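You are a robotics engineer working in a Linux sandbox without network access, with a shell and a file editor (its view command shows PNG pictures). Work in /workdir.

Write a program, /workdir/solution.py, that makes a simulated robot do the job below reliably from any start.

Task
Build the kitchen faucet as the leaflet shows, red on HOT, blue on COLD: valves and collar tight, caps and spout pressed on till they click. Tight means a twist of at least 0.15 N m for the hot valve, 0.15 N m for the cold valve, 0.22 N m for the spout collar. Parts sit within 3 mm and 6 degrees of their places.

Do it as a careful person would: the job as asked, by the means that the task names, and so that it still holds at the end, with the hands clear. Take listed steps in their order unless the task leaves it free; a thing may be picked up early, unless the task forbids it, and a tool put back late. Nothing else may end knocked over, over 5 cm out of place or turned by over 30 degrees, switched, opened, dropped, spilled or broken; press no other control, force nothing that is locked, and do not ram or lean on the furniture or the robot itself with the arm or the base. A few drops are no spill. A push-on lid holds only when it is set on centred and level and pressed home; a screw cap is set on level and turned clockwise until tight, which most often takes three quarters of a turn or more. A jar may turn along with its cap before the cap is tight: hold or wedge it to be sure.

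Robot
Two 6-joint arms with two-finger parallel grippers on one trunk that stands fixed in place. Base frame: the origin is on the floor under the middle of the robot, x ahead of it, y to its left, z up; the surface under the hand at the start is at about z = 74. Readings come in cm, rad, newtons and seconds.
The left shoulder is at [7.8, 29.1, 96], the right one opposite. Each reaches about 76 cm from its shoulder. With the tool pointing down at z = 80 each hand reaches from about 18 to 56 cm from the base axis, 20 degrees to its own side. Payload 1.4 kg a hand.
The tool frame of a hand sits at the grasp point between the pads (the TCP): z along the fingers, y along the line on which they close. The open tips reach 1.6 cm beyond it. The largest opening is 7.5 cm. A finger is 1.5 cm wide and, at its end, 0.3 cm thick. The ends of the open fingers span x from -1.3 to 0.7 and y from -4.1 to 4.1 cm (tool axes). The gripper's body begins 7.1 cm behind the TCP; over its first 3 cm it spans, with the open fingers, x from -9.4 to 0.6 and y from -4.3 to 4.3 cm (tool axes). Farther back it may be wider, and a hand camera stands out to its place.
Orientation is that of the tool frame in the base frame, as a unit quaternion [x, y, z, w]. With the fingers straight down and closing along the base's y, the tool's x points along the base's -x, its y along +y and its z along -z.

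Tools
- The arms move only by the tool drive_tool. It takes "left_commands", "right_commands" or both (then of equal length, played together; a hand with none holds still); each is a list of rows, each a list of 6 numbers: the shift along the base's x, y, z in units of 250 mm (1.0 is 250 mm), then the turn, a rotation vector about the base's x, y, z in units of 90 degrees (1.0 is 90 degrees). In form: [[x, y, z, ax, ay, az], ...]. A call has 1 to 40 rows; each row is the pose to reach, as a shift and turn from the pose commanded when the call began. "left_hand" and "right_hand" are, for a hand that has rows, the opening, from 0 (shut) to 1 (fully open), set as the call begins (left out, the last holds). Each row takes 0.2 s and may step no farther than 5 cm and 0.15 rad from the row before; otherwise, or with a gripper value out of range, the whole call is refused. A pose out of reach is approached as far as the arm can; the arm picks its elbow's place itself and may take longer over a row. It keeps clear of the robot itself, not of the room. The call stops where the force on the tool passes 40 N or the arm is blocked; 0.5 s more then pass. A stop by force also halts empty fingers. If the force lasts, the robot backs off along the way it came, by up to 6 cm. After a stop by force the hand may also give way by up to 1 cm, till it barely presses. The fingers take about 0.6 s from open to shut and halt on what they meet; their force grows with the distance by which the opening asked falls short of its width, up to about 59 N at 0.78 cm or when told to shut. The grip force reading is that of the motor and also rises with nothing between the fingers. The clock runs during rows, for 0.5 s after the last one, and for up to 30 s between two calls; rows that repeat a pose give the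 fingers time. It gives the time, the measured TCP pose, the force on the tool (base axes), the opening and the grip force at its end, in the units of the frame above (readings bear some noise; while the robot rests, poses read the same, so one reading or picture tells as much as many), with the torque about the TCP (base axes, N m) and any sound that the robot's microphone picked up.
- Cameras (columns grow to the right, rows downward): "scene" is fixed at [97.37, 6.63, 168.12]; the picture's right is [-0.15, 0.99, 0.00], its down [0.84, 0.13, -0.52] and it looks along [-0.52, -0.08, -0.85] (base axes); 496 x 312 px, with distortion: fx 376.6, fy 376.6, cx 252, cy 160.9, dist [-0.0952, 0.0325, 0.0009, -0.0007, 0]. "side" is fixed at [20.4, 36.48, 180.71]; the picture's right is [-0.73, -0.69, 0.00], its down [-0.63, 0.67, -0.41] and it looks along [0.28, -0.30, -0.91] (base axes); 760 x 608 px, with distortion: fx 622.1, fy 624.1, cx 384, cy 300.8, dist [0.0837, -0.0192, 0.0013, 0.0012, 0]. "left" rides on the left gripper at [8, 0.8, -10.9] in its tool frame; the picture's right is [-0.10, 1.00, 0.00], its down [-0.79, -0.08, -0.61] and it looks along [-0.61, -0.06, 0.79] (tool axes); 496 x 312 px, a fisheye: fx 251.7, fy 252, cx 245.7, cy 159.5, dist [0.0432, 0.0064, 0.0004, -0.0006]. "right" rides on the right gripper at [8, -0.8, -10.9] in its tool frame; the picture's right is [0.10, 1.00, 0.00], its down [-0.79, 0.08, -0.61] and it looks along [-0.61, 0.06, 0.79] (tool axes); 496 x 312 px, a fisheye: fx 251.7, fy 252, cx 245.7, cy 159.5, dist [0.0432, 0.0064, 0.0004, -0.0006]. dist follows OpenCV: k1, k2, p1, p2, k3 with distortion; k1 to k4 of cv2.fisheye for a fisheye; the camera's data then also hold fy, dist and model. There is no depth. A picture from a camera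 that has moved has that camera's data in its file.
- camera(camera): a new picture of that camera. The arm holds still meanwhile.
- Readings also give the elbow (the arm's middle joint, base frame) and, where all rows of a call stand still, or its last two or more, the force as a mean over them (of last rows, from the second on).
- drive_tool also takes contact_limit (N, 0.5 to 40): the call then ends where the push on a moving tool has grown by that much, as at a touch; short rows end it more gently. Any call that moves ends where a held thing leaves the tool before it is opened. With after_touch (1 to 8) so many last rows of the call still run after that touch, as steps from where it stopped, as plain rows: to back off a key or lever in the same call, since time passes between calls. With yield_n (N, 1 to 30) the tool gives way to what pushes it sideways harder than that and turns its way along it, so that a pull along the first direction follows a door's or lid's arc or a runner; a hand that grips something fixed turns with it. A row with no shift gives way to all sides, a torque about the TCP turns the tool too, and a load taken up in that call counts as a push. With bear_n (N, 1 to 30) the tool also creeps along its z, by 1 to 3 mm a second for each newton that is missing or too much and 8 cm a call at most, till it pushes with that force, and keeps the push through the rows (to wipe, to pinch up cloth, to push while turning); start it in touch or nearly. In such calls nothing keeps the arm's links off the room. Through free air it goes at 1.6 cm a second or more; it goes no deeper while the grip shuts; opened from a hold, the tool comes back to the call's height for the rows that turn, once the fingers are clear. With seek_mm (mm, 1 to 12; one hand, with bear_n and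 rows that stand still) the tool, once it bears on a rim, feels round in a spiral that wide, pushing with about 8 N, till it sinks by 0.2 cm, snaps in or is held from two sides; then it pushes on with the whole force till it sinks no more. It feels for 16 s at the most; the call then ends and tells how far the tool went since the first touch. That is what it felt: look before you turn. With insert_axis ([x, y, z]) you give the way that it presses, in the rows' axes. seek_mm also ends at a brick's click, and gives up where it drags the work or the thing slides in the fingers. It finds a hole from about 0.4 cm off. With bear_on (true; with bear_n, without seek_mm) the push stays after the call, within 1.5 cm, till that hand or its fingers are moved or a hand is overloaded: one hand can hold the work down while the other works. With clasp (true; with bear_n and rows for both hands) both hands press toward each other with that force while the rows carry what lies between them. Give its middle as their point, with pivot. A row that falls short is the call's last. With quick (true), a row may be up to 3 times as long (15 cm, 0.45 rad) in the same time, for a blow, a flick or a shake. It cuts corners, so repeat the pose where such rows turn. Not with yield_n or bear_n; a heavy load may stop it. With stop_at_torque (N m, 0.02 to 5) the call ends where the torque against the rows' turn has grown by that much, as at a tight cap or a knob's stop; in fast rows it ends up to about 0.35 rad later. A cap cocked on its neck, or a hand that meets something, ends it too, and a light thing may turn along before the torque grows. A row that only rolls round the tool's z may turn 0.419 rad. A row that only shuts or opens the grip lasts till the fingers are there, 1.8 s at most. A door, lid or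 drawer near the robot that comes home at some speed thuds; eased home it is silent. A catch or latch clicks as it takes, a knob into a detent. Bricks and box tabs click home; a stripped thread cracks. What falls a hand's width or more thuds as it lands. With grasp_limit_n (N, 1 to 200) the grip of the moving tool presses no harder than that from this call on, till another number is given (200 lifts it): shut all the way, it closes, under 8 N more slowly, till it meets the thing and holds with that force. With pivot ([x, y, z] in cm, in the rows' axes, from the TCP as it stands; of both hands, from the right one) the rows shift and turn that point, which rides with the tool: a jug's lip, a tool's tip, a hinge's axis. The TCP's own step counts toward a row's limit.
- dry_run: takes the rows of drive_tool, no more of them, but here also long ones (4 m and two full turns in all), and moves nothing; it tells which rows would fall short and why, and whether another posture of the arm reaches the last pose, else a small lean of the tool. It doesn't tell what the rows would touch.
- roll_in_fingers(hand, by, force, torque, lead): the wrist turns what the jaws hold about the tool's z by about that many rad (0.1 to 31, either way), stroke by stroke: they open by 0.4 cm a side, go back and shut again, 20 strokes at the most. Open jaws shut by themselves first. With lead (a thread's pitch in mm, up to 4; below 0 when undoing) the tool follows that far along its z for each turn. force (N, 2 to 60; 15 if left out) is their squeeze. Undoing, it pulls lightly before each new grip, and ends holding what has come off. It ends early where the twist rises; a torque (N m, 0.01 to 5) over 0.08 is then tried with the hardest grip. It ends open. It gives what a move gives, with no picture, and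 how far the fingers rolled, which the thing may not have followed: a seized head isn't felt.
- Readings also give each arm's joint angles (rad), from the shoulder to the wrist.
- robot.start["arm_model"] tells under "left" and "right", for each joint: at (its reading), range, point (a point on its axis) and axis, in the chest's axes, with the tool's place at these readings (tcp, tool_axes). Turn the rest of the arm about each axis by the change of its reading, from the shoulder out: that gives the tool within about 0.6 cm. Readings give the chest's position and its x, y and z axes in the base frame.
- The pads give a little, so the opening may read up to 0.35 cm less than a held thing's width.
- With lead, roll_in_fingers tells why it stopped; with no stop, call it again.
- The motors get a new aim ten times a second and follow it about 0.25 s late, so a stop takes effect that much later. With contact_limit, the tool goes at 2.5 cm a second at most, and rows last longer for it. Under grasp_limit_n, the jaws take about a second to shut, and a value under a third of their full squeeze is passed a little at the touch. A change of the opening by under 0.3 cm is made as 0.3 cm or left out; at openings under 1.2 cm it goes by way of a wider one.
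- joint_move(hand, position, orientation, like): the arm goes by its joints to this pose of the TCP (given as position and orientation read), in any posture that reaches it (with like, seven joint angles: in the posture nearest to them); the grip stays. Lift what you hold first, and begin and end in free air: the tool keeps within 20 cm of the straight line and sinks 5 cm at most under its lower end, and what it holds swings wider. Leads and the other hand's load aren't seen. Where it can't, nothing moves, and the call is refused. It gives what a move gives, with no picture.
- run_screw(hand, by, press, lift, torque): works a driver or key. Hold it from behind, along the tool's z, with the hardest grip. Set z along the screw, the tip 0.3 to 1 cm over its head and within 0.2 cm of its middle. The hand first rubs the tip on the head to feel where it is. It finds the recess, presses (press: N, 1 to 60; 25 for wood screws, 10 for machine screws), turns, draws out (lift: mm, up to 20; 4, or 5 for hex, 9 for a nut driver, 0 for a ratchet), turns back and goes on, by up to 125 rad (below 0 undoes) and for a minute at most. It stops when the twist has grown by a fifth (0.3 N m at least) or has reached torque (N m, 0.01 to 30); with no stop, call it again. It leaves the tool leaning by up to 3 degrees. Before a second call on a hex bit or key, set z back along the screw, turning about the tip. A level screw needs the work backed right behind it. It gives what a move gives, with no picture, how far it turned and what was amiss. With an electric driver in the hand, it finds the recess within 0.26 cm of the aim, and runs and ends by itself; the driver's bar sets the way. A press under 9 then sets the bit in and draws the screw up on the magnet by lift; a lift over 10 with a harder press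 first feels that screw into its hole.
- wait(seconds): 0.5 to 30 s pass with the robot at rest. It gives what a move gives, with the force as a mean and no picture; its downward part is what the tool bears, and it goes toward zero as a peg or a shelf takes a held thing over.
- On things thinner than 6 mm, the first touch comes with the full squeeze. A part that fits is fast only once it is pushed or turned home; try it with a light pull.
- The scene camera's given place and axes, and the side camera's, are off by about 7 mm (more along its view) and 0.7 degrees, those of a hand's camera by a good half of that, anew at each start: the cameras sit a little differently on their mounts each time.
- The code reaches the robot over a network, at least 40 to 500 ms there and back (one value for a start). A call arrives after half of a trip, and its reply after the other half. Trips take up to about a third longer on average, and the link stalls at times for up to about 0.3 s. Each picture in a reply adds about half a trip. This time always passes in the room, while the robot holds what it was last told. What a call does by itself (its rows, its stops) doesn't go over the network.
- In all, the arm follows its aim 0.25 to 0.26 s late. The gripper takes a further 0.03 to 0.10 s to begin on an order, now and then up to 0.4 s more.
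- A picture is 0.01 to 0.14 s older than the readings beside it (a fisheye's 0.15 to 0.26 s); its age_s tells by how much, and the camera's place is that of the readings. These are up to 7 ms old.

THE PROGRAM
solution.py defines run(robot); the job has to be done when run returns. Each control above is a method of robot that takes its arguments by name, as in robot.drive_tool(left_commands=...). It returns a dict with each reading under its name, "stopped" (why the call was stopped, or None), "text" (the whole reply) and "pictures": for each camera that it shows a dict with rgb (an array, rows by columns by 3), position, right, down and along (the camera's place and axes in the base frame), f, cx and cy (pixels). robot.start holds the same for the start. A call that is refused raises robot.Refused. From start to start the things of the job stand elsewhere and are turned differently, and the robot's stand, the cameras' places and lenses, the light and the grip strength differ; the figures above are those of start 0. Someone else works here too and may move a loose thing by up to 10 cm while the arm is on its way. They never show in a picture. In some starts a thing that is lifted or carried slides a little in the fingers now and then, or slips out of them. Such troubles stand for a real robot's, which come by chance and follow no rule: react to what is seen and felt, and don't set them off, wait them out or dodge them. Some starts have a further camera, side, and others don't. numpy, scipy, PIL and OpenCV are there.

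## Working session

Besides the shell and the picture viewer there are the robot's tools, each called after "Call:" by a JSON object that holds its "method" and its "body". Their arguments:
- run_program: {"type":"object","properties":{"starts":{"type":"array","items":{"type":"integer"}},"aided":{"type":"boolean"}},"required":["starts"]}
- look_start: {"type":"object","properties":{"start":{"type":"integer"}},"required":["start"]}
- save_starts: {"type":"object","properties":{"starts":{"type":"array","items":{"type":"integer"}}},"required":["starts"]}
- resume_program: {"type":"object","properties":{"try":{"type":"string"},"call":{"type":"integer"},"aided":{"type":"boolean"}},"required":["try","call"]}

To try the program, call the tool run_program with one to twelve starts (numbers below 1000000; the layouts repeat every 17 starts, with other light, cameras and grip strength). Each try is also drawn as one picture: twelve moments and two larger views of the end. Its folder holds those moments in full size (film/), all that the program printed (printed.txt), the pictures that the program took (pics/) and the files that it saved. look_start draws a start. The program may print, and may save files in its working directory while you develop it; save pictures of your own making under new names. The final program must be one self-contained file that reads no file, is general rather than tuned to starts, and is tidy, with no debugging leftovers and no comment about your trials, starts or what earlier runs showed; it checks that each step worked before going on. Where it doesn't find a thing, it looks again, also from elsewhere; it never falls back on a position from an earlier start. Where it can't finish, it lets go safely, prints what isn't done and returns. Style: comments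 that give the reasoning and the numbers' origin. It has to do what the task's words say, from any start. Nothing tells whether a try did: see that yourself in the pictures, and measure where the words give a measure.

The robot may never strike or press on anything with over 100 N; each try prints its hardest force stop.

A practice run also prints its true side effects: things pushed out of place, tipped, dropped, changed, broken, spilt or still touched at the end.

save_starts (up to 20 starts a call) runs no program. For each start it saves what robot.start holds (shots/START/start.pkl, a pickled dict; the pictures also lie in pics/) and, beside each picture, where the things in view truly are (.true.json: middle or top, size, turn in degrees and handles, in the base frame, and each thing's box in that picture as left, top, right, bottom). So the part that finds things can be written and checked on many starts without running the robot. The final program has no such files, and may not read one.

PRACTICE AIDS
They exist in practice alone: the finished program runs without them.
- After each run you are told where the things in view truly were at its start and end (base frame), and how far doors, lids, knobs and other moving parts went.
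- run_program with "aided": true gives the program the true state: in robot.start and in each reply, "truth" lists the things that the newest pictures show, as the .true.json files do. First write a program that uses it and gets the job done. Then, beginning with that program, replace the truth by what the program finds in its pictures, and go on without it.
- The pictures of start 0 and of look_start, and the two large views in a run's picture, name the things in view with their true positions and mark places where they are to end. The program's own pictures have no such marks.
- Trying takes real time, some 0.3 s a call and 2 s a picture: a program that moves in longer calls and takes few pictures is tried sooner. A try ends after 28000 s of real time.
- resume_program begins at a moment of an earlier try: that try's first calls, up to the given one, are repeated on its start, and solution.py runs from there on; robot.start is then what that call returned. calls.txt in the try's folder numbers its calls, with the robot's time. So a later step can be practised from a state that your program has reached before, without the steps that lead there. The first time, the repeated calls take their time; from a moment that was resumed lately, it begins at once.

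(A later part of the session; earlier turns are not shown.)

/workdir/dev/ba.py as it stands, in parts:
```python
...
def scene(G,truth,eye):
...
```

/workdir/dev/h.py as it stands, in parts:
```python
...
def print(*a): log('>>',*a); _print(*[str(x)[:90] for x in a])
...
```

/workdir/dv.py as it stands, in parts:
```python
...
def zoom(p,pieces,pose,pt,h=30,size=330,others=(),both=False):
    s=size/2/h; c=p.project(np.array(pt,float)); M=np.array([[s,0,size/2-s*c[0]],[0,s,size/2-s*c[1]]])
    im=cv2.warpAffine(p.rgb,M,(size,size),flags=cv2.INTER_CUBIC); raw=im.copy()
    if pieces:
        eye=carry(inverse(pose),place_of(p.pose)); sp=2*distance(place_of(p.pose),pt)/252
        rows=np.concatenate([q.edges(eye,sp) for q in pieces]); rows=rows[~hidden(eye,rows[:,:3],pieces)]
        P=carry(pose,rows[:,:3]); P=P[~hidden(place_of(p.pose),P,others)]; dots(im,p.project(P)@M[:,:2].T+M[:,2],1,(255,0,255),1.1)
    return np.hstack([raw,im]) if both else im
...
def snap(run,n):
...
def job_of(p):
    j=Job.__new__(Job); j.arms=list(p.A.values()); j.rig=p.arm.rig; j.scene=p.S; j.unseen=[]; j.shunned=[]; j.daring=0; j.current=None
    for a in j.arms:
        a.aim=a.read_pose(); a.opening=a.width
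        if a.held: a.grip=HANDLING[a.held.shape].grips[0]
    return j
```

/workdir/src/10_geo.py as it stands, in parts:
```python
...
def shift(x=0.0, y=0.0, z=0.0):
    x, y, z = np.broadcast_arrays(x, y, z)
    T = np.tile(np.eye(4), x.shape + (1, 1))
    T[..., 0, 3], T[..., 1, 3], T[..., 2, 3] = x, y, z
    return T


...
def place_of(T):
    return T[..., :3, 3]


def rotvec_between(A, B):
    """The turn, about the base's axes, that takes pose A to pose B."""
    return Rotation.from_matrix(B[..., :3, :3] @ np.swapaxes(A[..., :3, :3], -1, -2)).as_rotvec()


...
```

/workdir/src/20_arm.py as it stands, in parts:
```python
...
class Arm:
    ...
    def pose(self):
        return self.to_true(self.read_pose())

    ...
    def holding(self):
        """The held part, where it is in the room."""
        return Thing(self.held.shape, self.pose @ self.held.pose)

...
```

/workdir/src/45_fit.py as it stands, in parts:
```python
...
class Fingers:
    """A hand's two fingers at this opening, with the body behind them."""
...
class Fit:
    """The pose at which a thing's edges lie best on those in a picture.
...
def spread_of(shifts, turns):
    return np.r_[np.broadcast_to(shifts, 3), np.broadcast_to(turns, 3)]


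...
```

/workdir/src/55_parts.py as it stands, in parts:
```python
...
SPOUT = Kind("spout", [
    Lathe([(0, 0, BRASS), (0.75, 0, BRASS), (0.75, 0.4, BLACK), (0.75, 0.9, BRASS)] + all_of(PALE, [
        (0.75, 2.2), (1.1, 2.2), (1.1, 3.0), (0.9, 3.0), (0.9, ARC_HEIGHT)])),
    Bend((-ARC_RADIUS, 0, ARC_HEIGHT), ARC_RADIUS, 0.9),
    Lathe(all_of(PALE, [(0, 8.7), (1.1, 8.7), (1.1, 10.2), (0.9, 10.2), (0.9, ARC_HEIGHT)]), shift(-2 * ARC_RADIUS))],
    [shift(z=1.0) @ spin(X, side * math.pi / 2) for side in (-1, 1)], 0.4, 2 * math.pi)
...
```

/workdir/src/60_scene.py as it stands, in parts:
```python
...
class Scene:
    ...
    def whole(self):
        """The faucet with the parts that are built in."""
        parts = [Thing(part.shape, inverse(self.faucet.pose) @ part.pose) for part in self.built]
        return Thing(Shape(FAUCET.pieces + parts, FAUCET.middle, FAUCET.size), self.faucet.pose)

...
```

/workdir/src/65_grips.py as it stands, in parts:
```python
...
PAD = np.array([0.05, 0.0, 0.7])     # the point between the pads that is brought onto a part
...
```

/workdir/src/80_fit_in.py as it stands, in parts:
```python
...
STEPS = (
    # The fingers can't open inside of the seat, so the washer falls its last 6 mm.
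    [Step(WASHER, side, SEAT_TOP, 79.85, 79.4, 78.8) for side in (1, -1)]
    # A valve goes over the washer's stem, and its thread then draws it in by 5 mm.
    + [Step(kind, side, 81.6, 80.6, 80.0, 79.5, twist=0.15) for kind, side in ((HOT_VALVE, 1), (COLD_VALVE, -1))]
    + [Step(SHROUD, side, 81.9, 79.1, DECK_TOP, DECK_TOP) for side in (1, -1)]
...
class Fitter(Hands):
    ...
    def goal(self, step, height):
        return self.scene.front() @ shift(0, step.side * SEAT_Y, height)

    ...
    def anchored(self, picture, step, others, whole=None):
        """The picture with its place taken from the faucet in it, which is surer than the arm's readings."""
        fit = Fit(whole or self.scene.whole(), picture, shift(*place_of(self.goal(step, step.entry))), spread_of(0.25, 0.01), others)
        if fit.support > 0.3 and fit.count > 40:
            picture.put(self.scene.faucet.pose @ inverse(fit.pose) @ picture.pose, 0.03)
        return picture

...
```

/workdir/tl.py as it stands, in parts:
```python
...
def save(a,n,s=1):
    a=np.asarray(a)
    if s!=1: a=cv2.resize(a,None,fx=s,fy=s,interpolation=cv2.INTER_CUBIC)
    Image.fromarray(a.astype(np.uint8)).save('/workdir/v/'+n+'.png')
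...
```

View /workdir/v/s.png

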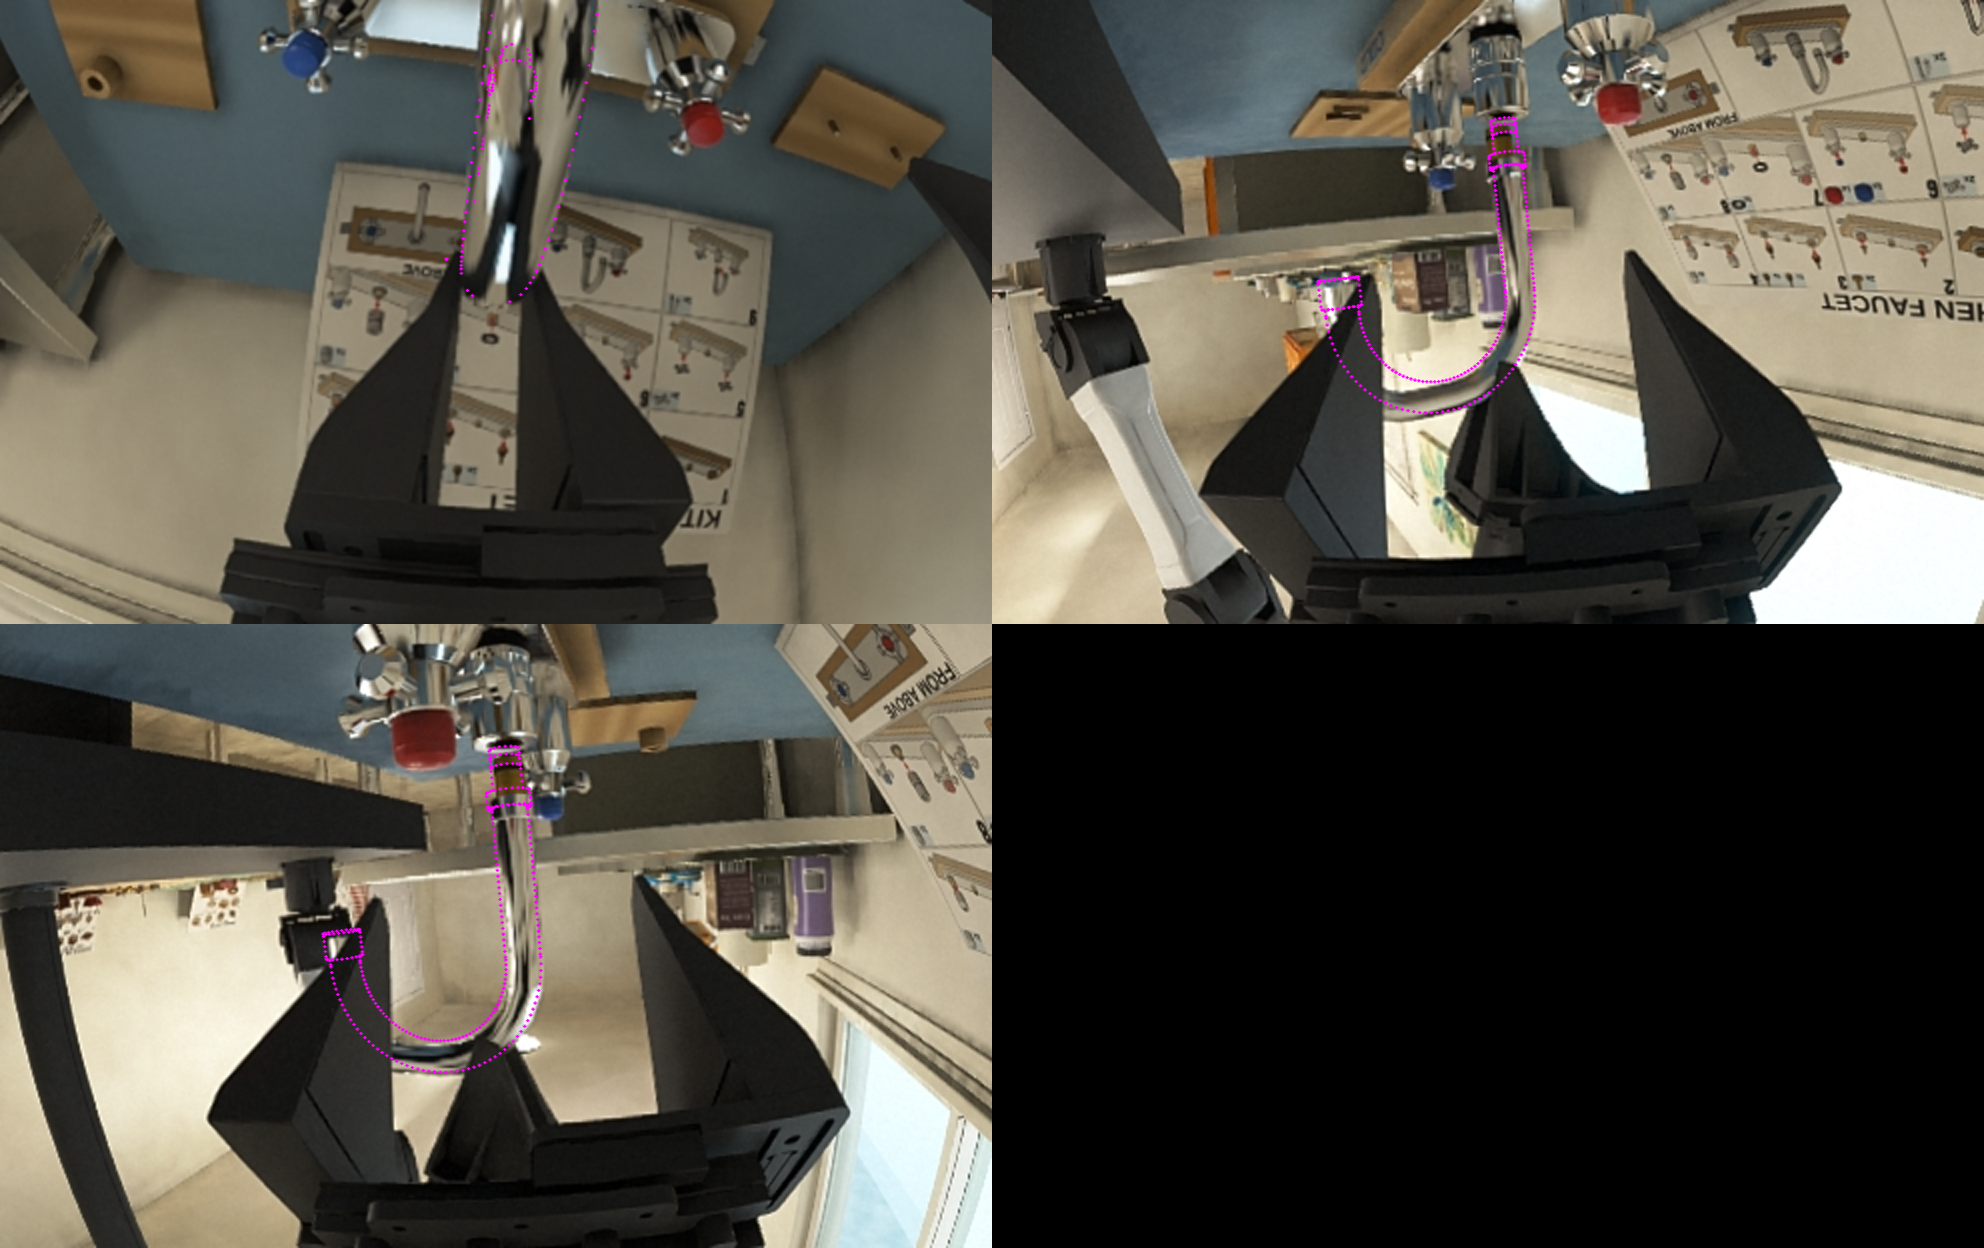

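```bash
cd /workdir && cat src/45_fit.py | sed -n 150,384p
```

```text
    def contains(self, points):
        x, y, z = np.moveaxis((points - place_of(self.pose)) @ self.pose[:3, :3], -1, 0)
        far, inner, outer = (np.interp(-z, -FINGER[:, 0], column) for column in FINGER.T[1:])
        inner = np.where(z > FINGER[-1, 0], inner + 0.05, -FULL_OPENING)
        return ((z < TIP - 0.05) & (z > -22) & (x > far + 0.05) & (x < FINGER_NEAR_EDGE - 0.05)
                & (np.abs(y) > inner + self.opening / 2) & (np.abs(y) < self.opening / 2 + outer - 0.05))

    def edges(self, eye, spacing):
        """Their outline as the hand's own camera sees it."""
        rows = []
        for sign, outline in zip((1, -1), self.outlines):
            for start, end in zip(outline[3:], outline[4:]):
                count = math.ceil(distance(start, end) / spacing)
                points = start + (np.arange(count)[:, None] + 0.5) / count * (end - start)
                rows.append(edge_rows(points, end - start, sign * np.cross(eye - start, end - start), contrast(BLACK, TOP)))
        return np.concatenate(rows)


def hidden(eye, points, pieces):
    """Which points have one of the pieces between them and the eye."""
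    reach = np.linalg.norm(eye - points, axis=-1)[..., None, None]
    steps = np.minimum(np.geomspace(0.15, 30, 36)[:, None], reach)
    along = points[..., None, :] + steps * unit(eye - points)[..., None, :]
    return np.any([piece.contains(along).any(-1) for piece in pieces], axis=0) & (len(pieces) > 0)


def edges_near(picture, pieces, pose, pivot, width, others):
    """For the shape's visible edges: how far across each the picture's three best edges lie
    (pixels, within width), how clear they are (0 to 1), and how they move with the pivot."""
    eye = place_of(picture.pose)
    local_eye = carry(inverse(pose), eye)
    spacing = 3.0 * distance(eye, place_of(pivot)) / picture.focal[0]
    rows = np.concatenate([piece.edges(local_eye, spacing) for piece in pieces])
    points, cue = carry(pose, rows[:, :3]), rows[:, 9:]
    pixels = picture.project(points)
    seen = sample(picture.plain, pixels) > 0.99
    seen[seen] = ~(hidden(local_eye, rows[seen, :3], pieces) | hidden(eye, points[seen], list(others) + picture.own_hand))
    if not seen.any():
        return np.zeros((0, 3)), np.zeros((0, 3)), np.zeros((0, 6))
    rows, points, cue, pixels = rows[seen], points[seen], cue[seen], pixels[seen]
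    slope = (picture.project(points[:, None] + 0.01 * np.eye(3)) - pixels[:, None]) / 0.01
    along = unit(np.einsum("ni,nij->nj", rows[:, 3:6] @ pose[:3, :3].T, slope))
    across = along[:, ::-1] * [1, -1]
    pull = np.einsum("nij,nj->ni", slope, across)
    side = np.sign((pull * (rows[:, 6:9] @ pose[:3, :3].T)).sum(1))[:, None]
    across, pull = across * side, pull * side

    # Two lines of samples cross each edge: their sum shows steps across it, their difference
    # shows steps along it, which belong to something else.
    offsets = np.arange(-width - 1.5, width + 1.6, 0.5)
    line = pixels[:, None] + offsets[:, None] * across[:, None]
    one, two = sample(picture.smooth, np.array([line - along[:, None], line + along[:, None]]))
    level = (one + two)[:, 2:-2].mean(-1) / 2 + 20
    step, askew = ((one + two)[:, :-4] - (one + two)[:, 4:]) / 2, (one - two)[:, 2:-2]
    by_cue = cue.any(1)[:, None]
    step, askew = (np.where(by_cue, 1.5 * (v * cue[:, None]).sum(-1), np.linalg.norm(v, axis=-1)) for v in (step, askew))
    clear = np.maximum(step - np.abs(askew), 0) / level * (sample(picture.plain, line[:, 2:-2]) > 0.5)
    before, peak, after = step[:, :-2], step[:, 1:-1], step[:, 2:]
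    clear = np.where((peak > before) & (peak >= after), clear[:, 1:-1], 0)
    where = offsets[3:-3] + 0.25 * np.clip((before - after) / np.minimum(before - 2 * peak + after, -1e-6), -1, 1)
    best = np.argsort(-clear / (1 + (offsets[3:-3] / width) ** 2), axis=1)[:, :3]
    where, clear = np.take_along_axis(where, best, 1), np.take_along_axis(clear, best, 1)
    motion = np.c_[pull @ pivot[:3, :3], np.cross(points - place_of(pivot), pull) @ pivot[:3, :3]]
    return where, clear ** 2 / (clear ** 2 + 0.15 ** 2), motion


def offset(A, B):
    """Shift and turn from pose A to pose B, in A's axes."""
    return np.concatenate([place_of(B) - place_of(A), rotvec_between(A, B)], -1) @ np.kron(np.eye(2), A[:3, :3])


class Fit:
    """The pose at which a thing's edges lie best on those in a picture.

    The thing may be off by about spread: three shifts (cm) along and three turns (rad) about the
    axes of pivot. Afterwards, support is the share of its edges that were found, count how many
    were in view, and doubt the covariance of the pivot's pose."""

    def __init__(self, thing, picture, pivot, spread, others=()):
        self.picture, self.pose, self.pivot, self.support, self.count = picture, thing.pose, pivot, 0.0, 0
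        ray = (place_of(pivot) - place_of(picture.pose)) @ pivot[:3, :3]
        pixel = np.linalg.norm(ray) / picture.focal[0]
        wide = np.clip(2.5 * (spread[:3].max() + 2 * spread[3:5].max()) / pixel, 3, 14)
        # The first round starts from many poses, since any edge nearby can trap a single one.
        for width, tries, blurs in ((wide, 60, np.geomspace(wide / 3, 0.8, 7)), (4, 1, (1.5, 1, 0.8, 0.7)),
                                    (2.5, 1, (0.7, 0.6, 0.6))):
            where, clear, motion = edges_near(picture, thing.shape.pieces, self.pose, self.pivot, width, others)
            if len(where) < 8:
                self.support = 0.0
                return
            so_far = offset(pivot, self.pivot)
            moves = np.random.default_rng(0).normal(size=(tries, 6)) * spread * (np.arange(tries) > 0)[:, None]
            for blur in blurs:
                match = clear * np.exp(-0.5 * ((where - (moves @ motion.T)[..., None]) / blur) ** 2)
                aim, weight = where[np.arange(len(where)), match.argmax(-1)], 0.5 * match.max(-1) / blur ** 2
                sureness = (motion.T * weight[:, None]) @ motion
                pull = (weight * aim) @ motion - so_far / spread ** 2
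                moves = np.linalg.solve(sureness + np.diag(spread ** -2), pull[..., None])[..., 0]
            match = (clear * np.exp(-0.5 * ((where - (moves @ motion.T)[..., None]) / 0.8) ** 2)).max(-1)
            best = np.argmax(match.sum(1) - (((moves + so_far) / spread) ** 2).sum(1))
            self.pivot = self.pivot @ frame(moves[best, :3], moves[best, 3:])
            self.pose = self.pivot @ inverse(pivot) @ thing.pose
            self.support, self.count = match[best].mean(), len(where)
        # A third of a pixel of bias in the outline spoils the distance and lean of a small thing.
        bias = pixel / 3 / thing.shape.size
        self.doubt = np.linalg.inv(sureness[best] + 0.1 * np.eye(6)) + np.diag(np.repeat([picture.play, bias + 0.002], 3) ** 2)
        self.doubt[:3, :3] += np.outer(ray, ray) * bias ** 2


class Shape:
    """Pieces that belong together, with the middle and the radius of the whole."""

    def __init__(self, pieces, middle, size):
        self.pieces, self.middle, self.size = pieces, np.array(middle, float), size


class Thing:
    """A shape at some pose. It can serve as a piece of a larger shape."""

    def __init__(self, shape, pose):
        self.shape, self.pose, self.fits = shape, pose, []
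        self.support = self.rating = 0.0

    @property
    def middle(self):
        return carry(self.pose, self.shape.middle)

    def contains(self, points):
        inside = (points - self.middle) ** 2 @ np.ones(3) < (self.shape.size + 0.3) ** 2
        local = carry(inverse(self.pose), points[inside])
        inside[inside] = np.any([piece.contains(local) for piece in self.shape.pieces], axis=0)
        return inside

    def edges(self, eye, spacing):
        eye = carry(inverse(self.pose), eye)
        return carried_edges(self.pose, np.concatenate([piece.edges(eye, spacing) for piece in self.shape.pieces]))

    def flipped(self):
        """The thing turned end over end."""
        return Thing(self.shape, self.pose @ shift(*self.shape.middle) @ spin(X, math.pi) @ shift(*-self.shape.middle))

    def fit(self, picture, shifts, turns, others=()):
        return Fit(self, picture, shift(*self.middle), spread_of(shifts, turns), others)

    def located(self, pictures, spread, others=(), pivot=None):
        """The thing at the pose that suits all pictures, each counted by what it is sure of."""
        pivot = shift(*self.middle) if pivot is None else pivot
        thing = self
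        for leeway in (spread, np.minimum(spread, spread_of(0.15, 0.05))):
            fits = [Fit(thing, picture, thing.pose @ inverse(self.pose) @ pivot, leeway, others) for picture in pictures]
            fits = [fit for fit in fits if fit.support > 0]
            total, pull = np.diag(spread ** -2), np.zeros(6)
            for fit in fits:
                weight = np.linalg.inv(fit.doubt) * (fit.support / max(f.support for f in fits)) ** 4
                total, pull = total + weight, pull + weight @ offset(pivot, fit.pivot)
            move = np.linalg.solve(total, pull)
            thing = Thing(self.shape, pivot @ frame(move[:3], move[3:]) @ inverse(pivot) @ self.pose)
        thing.fits = fits
        thing.support = sum(fit.support * fit.count for fit in fits) / (sum(fit.count for fit in fits) + 5)
        return thing


def spread_of(shifts, turns):
    return np.r_[np.broadcast_to(shifts, 3), np.broadcast_to(turns, 3)]


# ------------------------------------------------------------------ searching the table

CELL = 0.25


class Overview:
    """What the pictures show together at each place and height over a part of the table."""

    def __init__(self, pictures, low, high, cell=CELL, ground=None, trust=lambda eye, points: 1.0):
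        """Heights count from ground(places) if that is given, else from the floor.
        trust(eye, points) tells how much a picture from there says about these points."""
        self.pictures, self.trust, self.cell, self.layers = pictures, trust, cell, {}
        self.grid = np.stack(np.meshgrid(*[np.arange(a, b, cell) for a, b in zip(low, high)], indexing="ij"), -1)
        self.ground = ground(self.grid) if ground else np.zeros(self.grid.shape[:2])

    def layer(self, height):
        """Each material's share at this height, near pictures counting most; 0 where none shows it."""
        if height not in self.layers:
            points = np.dstack([self.grid, self.ground + height])
            total, weights = np.zeros(points.shape[:2] + (PALE + 1,), np.float32), np.full(points.shape[:2], 0.03)
            for picture in self.pictures:
                # Weights change slowly, so every fourth cell will do for them.
                eye, few = place_of(picture.pose), points[2::4, 2::4]
                coarse = (30 / np.linalg.norm(few - eye, axis=-1)) ** 3 * sample(np.full_like(picture.free, 255), picture.project(few))
                coarse[coarse <= 0.1] = 0
                coarse[coarse > 0.1] *= self.trust(eye, few[coarse > 0.1])
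                weight = cv2.resize(coarse, points.shape[1::-1])
                seen = weight > 0.02
                pixels = np.full(points.shape[:2] + (2,), -9.0)
                pixels[seen] = picture.project(points[seen])
                weight = (weight * sample(picture.free, pixels)).astype(np.float32)
                total += sample(picture.materials, pixels) * weight[..., None]
                weights += weight
            self.layers[height] = (total / weights[..., None]).astype(np.float32)
        return self.layers[height]

    def match(self, pattern, yaw):
        """Score of a pattern (rows of x, y, height, material, weight) laid on each place."""
        cells = np.round(pattern[:, :2] @ spin(Z, yaw)[:2, :2].T / self.cell).astype(int)
        reach, score = np.abs(cells).max(), 0
        for height, material in np.unique(pattern[:, 2:4], axis=0):
            mine = (pattern[:, 2] == height) & (pattern[:, 3] == material)
            kernel = np.zeros((2 * reach + 1,) * 2, np.float32)
            np.add.at(kernel, tuple((cells[mine] + reach).T), pattern[mine, 4])
            layer = np.ascontiguousarray(self.layer(height)[..., int(material)])
            score = score + cv2.filter2D(layer, -1, kernel, borderType=cv2.BORDER_CONSTANT)
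        return score

    def best(self, pattern, yaws, allowed, least):
        """The pose on the floor of the pattern's best place, if it scores at least that."""
        scores = np.where(allowed, [self.match(pattern, yaw) for yaw in yaws], -np.inf)
        k, i, j = np.unravel_index(scores.argmax(), scores.shape)
        return shift(*self.grid[i, j]) @ spin(Z, yaws[k]) if scores[k, i, j] >= least else None


def patch(half_x, half_y, height, material, weight, at=(0.0, 0.0), hole=(0.0, 0.0)):
    """Pattern rows for a rectangle, or a frame round a hole, whose weights add up to weight."""
    x, y = (v.ravel() for v in np.meshgrid(np.arange(-half_x, half_x + 0.01, CELL), np.arange(-half_y, half_y + 0.01, CELL)))
    kept = (np.abs(x) >= hole[0]) | (np.abs(y) >= hole[1])
    return np.stack(np.broadcast_arrays(x[kept] + at[0], y[kept] + at[1], height, material, weight / kept.sum()), -1)


def ring(inner, outer, height, material, weight):
    """Pattern rows for a ring, whose weights add up to weight."""
    rows = patch(outer, outer, height, material, 1.0)
    radii = np.hypot(rows[:, 0], rows[:, 1])
    rows = rows[(inner <= radii) & (radii < outer)]
    rows[:, 4] = weight / len(rows)
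    return rows
```

```bash
cd /workdir && python3 - <<E
from dv import *
run='029_start36'; ims=[]; step=STEPS[-1]
for n in (176,177):
    p=snap(run,n); j=job_of(p); a=p.A['right']; q=a.holding(); fg=Fingers(a.width,a.pose)
    P0=p.pose.copy()
    fit=Fit(j.scene.whole(), p, shift(*place_of(j.goal(step, step.entry))), spread_of(0.25, 0.01), [q,fg])
    j.anchored(p,step,[q,fg]); print('anchor',fit.support,fit.count,place_of(fit.pivot)-place_of(j.goal(step,step.entry)),rotvec_between(P0,p.pose))
    W=j.scene.whole(); pt=place_of(j.goal(step,84.5))
    ims.append(zoom(p,W.shape.pieces,W.pose,pt,h=45,size=480,others=[q],both=True))
    f=Fit(q,p,a.pose@shift(*PAD),spread_of((0.2,0.15,0.2),(0.012,0.025,0.02)),[W,fg]); print(f.support,f.count,place_of(f.pose)-place_of(q.pose),np.sqrt(np.diag(f.doubt)))
    ims.append(zoom(p,SPOUT.pieces,f.pose,pt,h=45,size=480,others=[W]))
    print('foot',place_of(q.pose),'goal',pt, 'faucet',j.scene.faucet.pose[:3,3])
save(np.vstack([np.hstack(ims[:2]),np.hstack(ims[2:])]),'s')
E
```

```text
anchor 0.3657277893897019 681 [-0.19  0.09  0.28] [-0.   -0.01 -0.  ]
0.37814772359395576 181 [ 0.19 -0.28  0.09] [0.12 0.25 0.09 0.02 0.01 0.04]
foot [38.75 -4.81 84.16] goal [38.81 -4.71 84.5 ] faucet [38.81 -4.71  0.  ]
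anchor 0.3970291394787616 668 [0.06 0.02 0.23] [ 0.   -0.    0.01]
0.4234870045967459 157 [ 0.08 -0.28  0.2 ] [0.09 0.26 0.06 0.02 0.01 0.02]
foot [38.73 -4.82 84.15] goal [38.81 -4.71 84.5 ] faucet [38.81 -4.71  0.  ]
```

View /workdir/v/s.png

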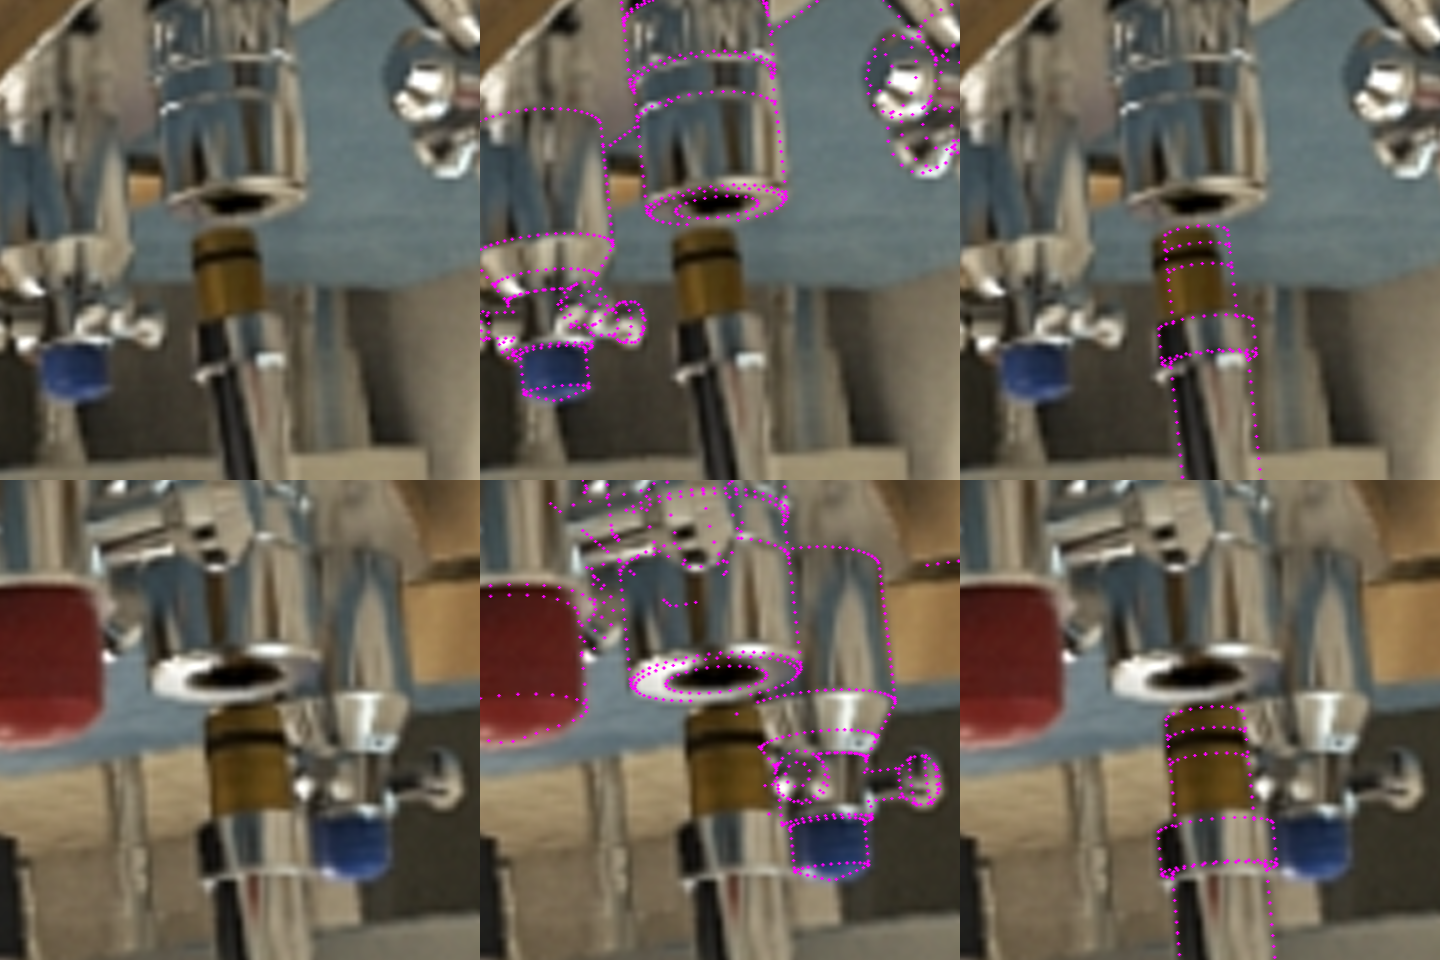

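```bash
cd /workdir && sed -n 1,135p src/45_fit.py && cat src/40_see.py
```

```text
# ------------------------------------------------------------------ fitting shapes to pictures

BORE, MIRROR = 7, 8      # two more: the dark inside of a hole, and chrome that shows the table when upright
# Typical colours, of which only the differences count. An edge of chrome may go either way.
TINTS = np.array([[85, 105, 112], [150, 115, 65], [170, 125, 30], [150, 30, 35], [30, 50, 130],
                  [25, 25, 25]], float)


def contrast(inner, outer):
    """The colour step to expect across an edge, as a unit vector; zero if any will do."""
    if BORE in (inner, outer) or BLACK in (inner, outer):
        return np.full(3, (outer in (BORE, BLACK)) - float(inner in (BORE, BLACK))) / math.sqrt(3)
    if max(inner, outer) >= PALE:
        return np.zeros(3)
    step = TINTS[inner] - TINTS[outer]
    return unit(step - step.mean())


def edge_rows(points, along, outward, cue):
    return np.hstack(np.broadcast_arrays(points, along, outward, cue))


def carried_edges(pose, rows):
    return np.c_[carry(pose, rows[:, :3]), rows[:, 3:6] @ pose[:3, :3].T, rows[:, 6:9] @ pose[:3, :3].T, rows[:, 9:]]


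class Lathe:
    """A piece that is round about its z. Its outline runs from the foot outward, up and inward;
    each corner (radius, height, material) names the material up to the next. The first and
    the last corner make no rim."""

    def __init__(self, outline, pose=np.eye(4)):
        self.pose, self.back = pose, inverse(pose)
        self.corners, self.materials = np.array([c[:2] for c in outline], float), [c[2] for c in outline[:-1]]
        steps = np.diff(self.corners, axis=0)
        self.normals = unit(np.c_[steps[:, 1], -steps[:, 0]])
        self.low = self.corners[:, 1].min() - 0.1
        closed = np.r_[self.corners, [(self.corners[:, 0].min(), z) for z in self.corners[[-1, 0], 1]]]
        cells = np.round((closed - [0, self.low]) / 0.04).astype(np.int32)
        section = np.zeros(cells.max(0)[::-1] + 3, np.uint8)
        self.section = cv2.erode(cv2.fillPoly(section, [cells], 1), np.ones((3, 3))) > 0

    def contains(self, points):
        local = carry(self.back, points)
        row = np.clip((local[..., 2] - self.low) / 0.04 + 0.5, 0, self.section.shape[0] - 1)
        column = np.minimum(np.hypot(local[..., 0], local[..., 1]) / 0.04 + 0.5, self.section.shape[1] - 1)
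        return self.section[row.astype(int), column.astype(int)]

    def material_at(self, points):
        """The material of the outline's outermost band at each point's height."""
        height = carry(self.back, points)[:, 2:]
        (r, low), high = self.corners[:-1].T, self.corners[1:, 1]
        return np.array(self.materials)[(r * (height >= low) * (height < high)).argmax(1)]

    def edges(self, eye, spacing):
        """Rows of point, direction, outward side and colour step, for the edges that face the eye."""
        eye = carry(self.back, eye)
        rows = [np.zeros((0, 12))]
        for k, (r, z) in enumerate(self.corners[:-1]):
            normal, material = self.normals[k], self.materials[k]
            # The two lines along which the band after this corner is seen edge-on.
            cosine = (r - normal[1] * (eye[2] - z) / (normal[0] + 1e-9)) / (math.hypot(*eye[:2]) + 1e-9)
            if normal[0] > 0.05 and abs(cosine) < 0.98 and material != BORE:
                dr, dz = self.corners[k + 1] - self.corners[k]
                count = round(math.hypot(dr, dz) / spacing)
                share = (np.arange(count)[:, None] + 0.5) / max(count, 1)
                for angle in heading(eye) + math.acos(cosine) * np.array([-1, 1]):
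                    out = np.array([math.cos(angle), math.sin(angle), 0])
                    rows.append(edge_rows((r + share * dr) * out + (z + share * dz) * UP, dr * out + dz * UP,
                                          normal[0] * out + normal[1] * UP, contrast(material, TOP)))
            if k > 0 and r > 0:
                angle = np.linspace(0, 2 * math.pi, max(6, round(2 * math.pi * r / spacing)), endpoint=False)
                out = np.c_[np.cos(angle), np.sin(angle), 0 * angle]
                points, along = r * out + z * UP, np.cross(UP, out)
                before, after = (n[0] * out + n[1] * UP for n in self.normals[k - 1:k + 1])
                below, above = (((eye - points) * n).sum(1) > 0 for n in (before, after))
                earlier = self.materials[k - 1]
                behind = BORE if BORE in (earlier, material) else TOP
                onward = np.cross(after, along)
                for seen, outward, cue in ((below & above, onward, contrast(earlier, material)),
                                           (below & ~above, after, contrast(earlier, behind)),
                                           (above & ~below, before, contrast(material, behind))):
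                    rows.append(edge_rows(points, along, outward, cue)[seen])
        return carried_edges(self.pose, np.concatenate(rows))


class Prism:
    """An upright piece with flat sides; its corners are given anticlockwise."""

    def __init__(self, corners, low, high, material):
        self.corners, self.low, self.high, self.material = np.c_[corners, np.zeros(len(corners))], low, high, material
        self.sides = np.roll(self.corners, -1, 0) - self.corners
        self.normals = unit(np.cross(self.sides, UP))

    def contains(self, points):
        inside = (points @ self.normals.T < (self.corners * self.normals).sum(1) - 0.05).all(-1)
        return inside & (points[..., 2] > self.low + 0.05) & (points[..., 2] < self.high - 0.05)

    def material_at(self, points):
        return np.full(len(points), self.material)

    def edges(self, eye, spacing):
        rows = []
        for k, (corner, side, normal) in enumerate(zip(self.corners, self.sides, self.normals)):
            low, high = corner + self.low * UP, corner + self.high * UP
            for start, way, other in ((low, side, -UP), (high, side, UP), (low, high - low, self.normals[k - 1])):
                facing = int((eye - start) @ normal > 0) + int((eye - start) @ other > 0)
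                count = round(np.linalg.norm(way) / spacing / 1.5)
                if facing and count:
                    points = start + (np.arange(count)[:, None] + 0.5) / count * way
                    rows.append(edge_rows(points, way, normal + other, contrast(self.material, TOP) * (facing == 1)))
        return np.concatenate(rows)


class Bend:
    """A chrome tube bent to half a circle, which stands over its middle in the x-z plane."""

    def __init__(self, middle, radius, thickness):
        self.middle, self.radius, self.thickness = np.array(middle, float), radius, thickness

    def contains(self, points):
        x, y, z = np.moveaxis(points - self.middle, -1, 0)
        return (z > 0) & (np.hypot(np.hypot(x, z) - self.radius, y) < self.thickness - 0.05)

    def material_at(self, points):
        return np.full(len(points), PALE)

    def edges(self, eye, spacing):
        angle = np.linspace(0, math.pi, round(math.pi * self.radius / spacing))
        out = np.c_[np.cos(angle), 0 * angle, np.sin(angle)]
        core, along = self.middle + self.radius * out, np.cross(out, [0, 1, 0])
        aside = unit(np.cross(along, eye - core))
        toward = np.cross(aside, along)


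# ------------------------------------------------------------------ pictures

CAMERA_PITCH = math.radians(37.6)    # the hand cameras look this far off the fingers' direction
TOP, WOOD, BRASS, RED, BLUE, BLACK, PALE = range(7)     # materials; PALE is chrome, paper or wall


def ramp(x, low, high):
    return np.clip((x - low) / (high - low), 0, 1)


def sample(image, pixels):
    """The image's values at these pixels; 0 outside of it. Bytes stand for shares from 0 to 1."""
    shape = pixels.shape[:-1] + image.shape[2:]
    if not pixels.size:
        return np.zeros(shape, np.float32)
    grid = pixels.astype(np.float32).reshape(-1, pixels.shape[-2], 2)
    values = cv2.remap(image, grid[..., 0], grid[..., 1], cv2.INTER_LINEAR).reshape(shape)
    return values / np.float32(255) if image.dtype == np.uint8 else values


class Picture:
    """A picture of a hand camera, with where that camera was."""

    def __init__(self, arm, data):
        self.arm, self.opening, self.read_tool = arm, arm.width, arm.read_pose()
        self.rgb = np.asarray(data["rgb"])
        self.focal, self.middle = np.array([data["f"], data["fy"]]), np.array([data["cx"], data["cy"]])
        self.lens = np.asarray(data["dist"], float)
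        self.reckon()

    @property
    def smooth(self):
        return cv2.GaussianBlur(self.rgb.astype(np.float32), (0, 0), 0.6)

    def reckon(self):
        """Work out the camera's pose from the arm's readings; play is how good that is (cm)."""
        self.put(self.arm.to_true(self.read_tool) @ self.arm.mount, 0.12)
        self.free, self.plain = self.hand_masks()

    def put(self, pose, play):
        self.pose, self.play, self.tool = pose, play, pose @ inverse(self.arm.mount)
        self.own_hand = [Fingers(self.opening, self.tool)]

    def project(self, points):
        """Pixels of points, by OpenCV's fisheye model."""
        local = (points - place_of(self.pose)) @ self.pose[:3, :3]
        off_axis = np.hypot(local[..., 0], local[..., 1]) + 1e-9
        angle = np.arctan2(off_axis, local[..., 2])
        bent = angle * np.polyval(np.r_[self.lens[::-1], 1.0], np.minimum(angle, 1.4) ** 2)
        return self.middle + self.focal * local[..., :2] * (bent / off_axis)[..., None]

    def hand_masks(self):
        """Two masks: 0 where the hand's own fingers and body are, and 0 where their edges are."""
        free, plain = np.full((2,) + self.rgb.shape[:2], 255, np.uint8)
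        body = [(FINGER_NEAR_EDGE, y, -6.0) for y in np.linspace(-7, 7, 8)] + [(6, 7, -9), (6, -7, -9)]
        outlines = [np.round(self.project(carry(self.tool, piece))).astype(np.int32)
                    for piece in [body] + Fingers(self.opening).outlines]
        for outline in outlines:
            cv2.fillPoly(free, [outline], 0.0)
        cv2.polylines(cv2.fillPoly(plain, outlines[:1], 0.0), outlines, False, 0.0)
        return [cv2.erode(mask, np.ones((size, size)), borderValue=0) for mask, size in ((free, 5), (plain, 3))]

    def materials(self):
        """How much each pixel looks like each material.

        Ratios of the colour channels don't change in shadows, and taken against those of the
        blue table they don't change with the camera's colour cast either."""
        logs = np.log(self.smooth + 4)
        warm = logs[..., 0] - logs[..., 2]
        green = logs[..., 1] - (logs[..., 0] + logs[..., 2]) / 2
        light = logs.mean(2)
        seen = self.free > 0
        table = seen & (warm < np.percentile(warm[seen], 3) + 0.15)
        warm, green, light = (c - np.median(c[table]) for c in (warm, green, light))
        coloured = ramp(warm, 0.5, 0.9)
        brass = ramp(green, 0.1, 0.25) * coloured
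        red = ramp(-green, 0.2, 0.45) * ramp(warm, 0.3, 0.7)
        blue = ramp(-warm, 0.25, 0.55)
        black = ramp(-light, 0.6, 1.1) * (1 - np.maximum(coloured, blue))
        top = (1 - ramp(np.abs(warm), 0.1, 0.25)) * (1 - black) * (1 - ramp(light, 0.35, 0.6))
        wood = coloured * (1 - np.maximum(brass, red))
        pale = ramp(1 - top - black - blue - cv2.dilate(coloured, np.ones((3, 3))), 0, 1) * ramp(light, -0.5, -0.1)
        return (255 * np.dstack([top, wood, brass, red, blue, black, pale])).astype(np.uint8)


def viewpoint(arm, target, azimuth, slant, away):
    """Tool poses whose camera sees target from that side, slant off the vertical and away cm off.

    The target comes into the picture's upper part, which the fingers leave free."""
    tool = pointing(azimuth, slant - CAMERA_PITCH + 0.38)
    camera = target - away * pointing(azimuth, slant)[..., :3, 2]
    return shift(*np.moveaxis(camera - place_of(tool @ arm.mount), -1, 0)) @ tool
```

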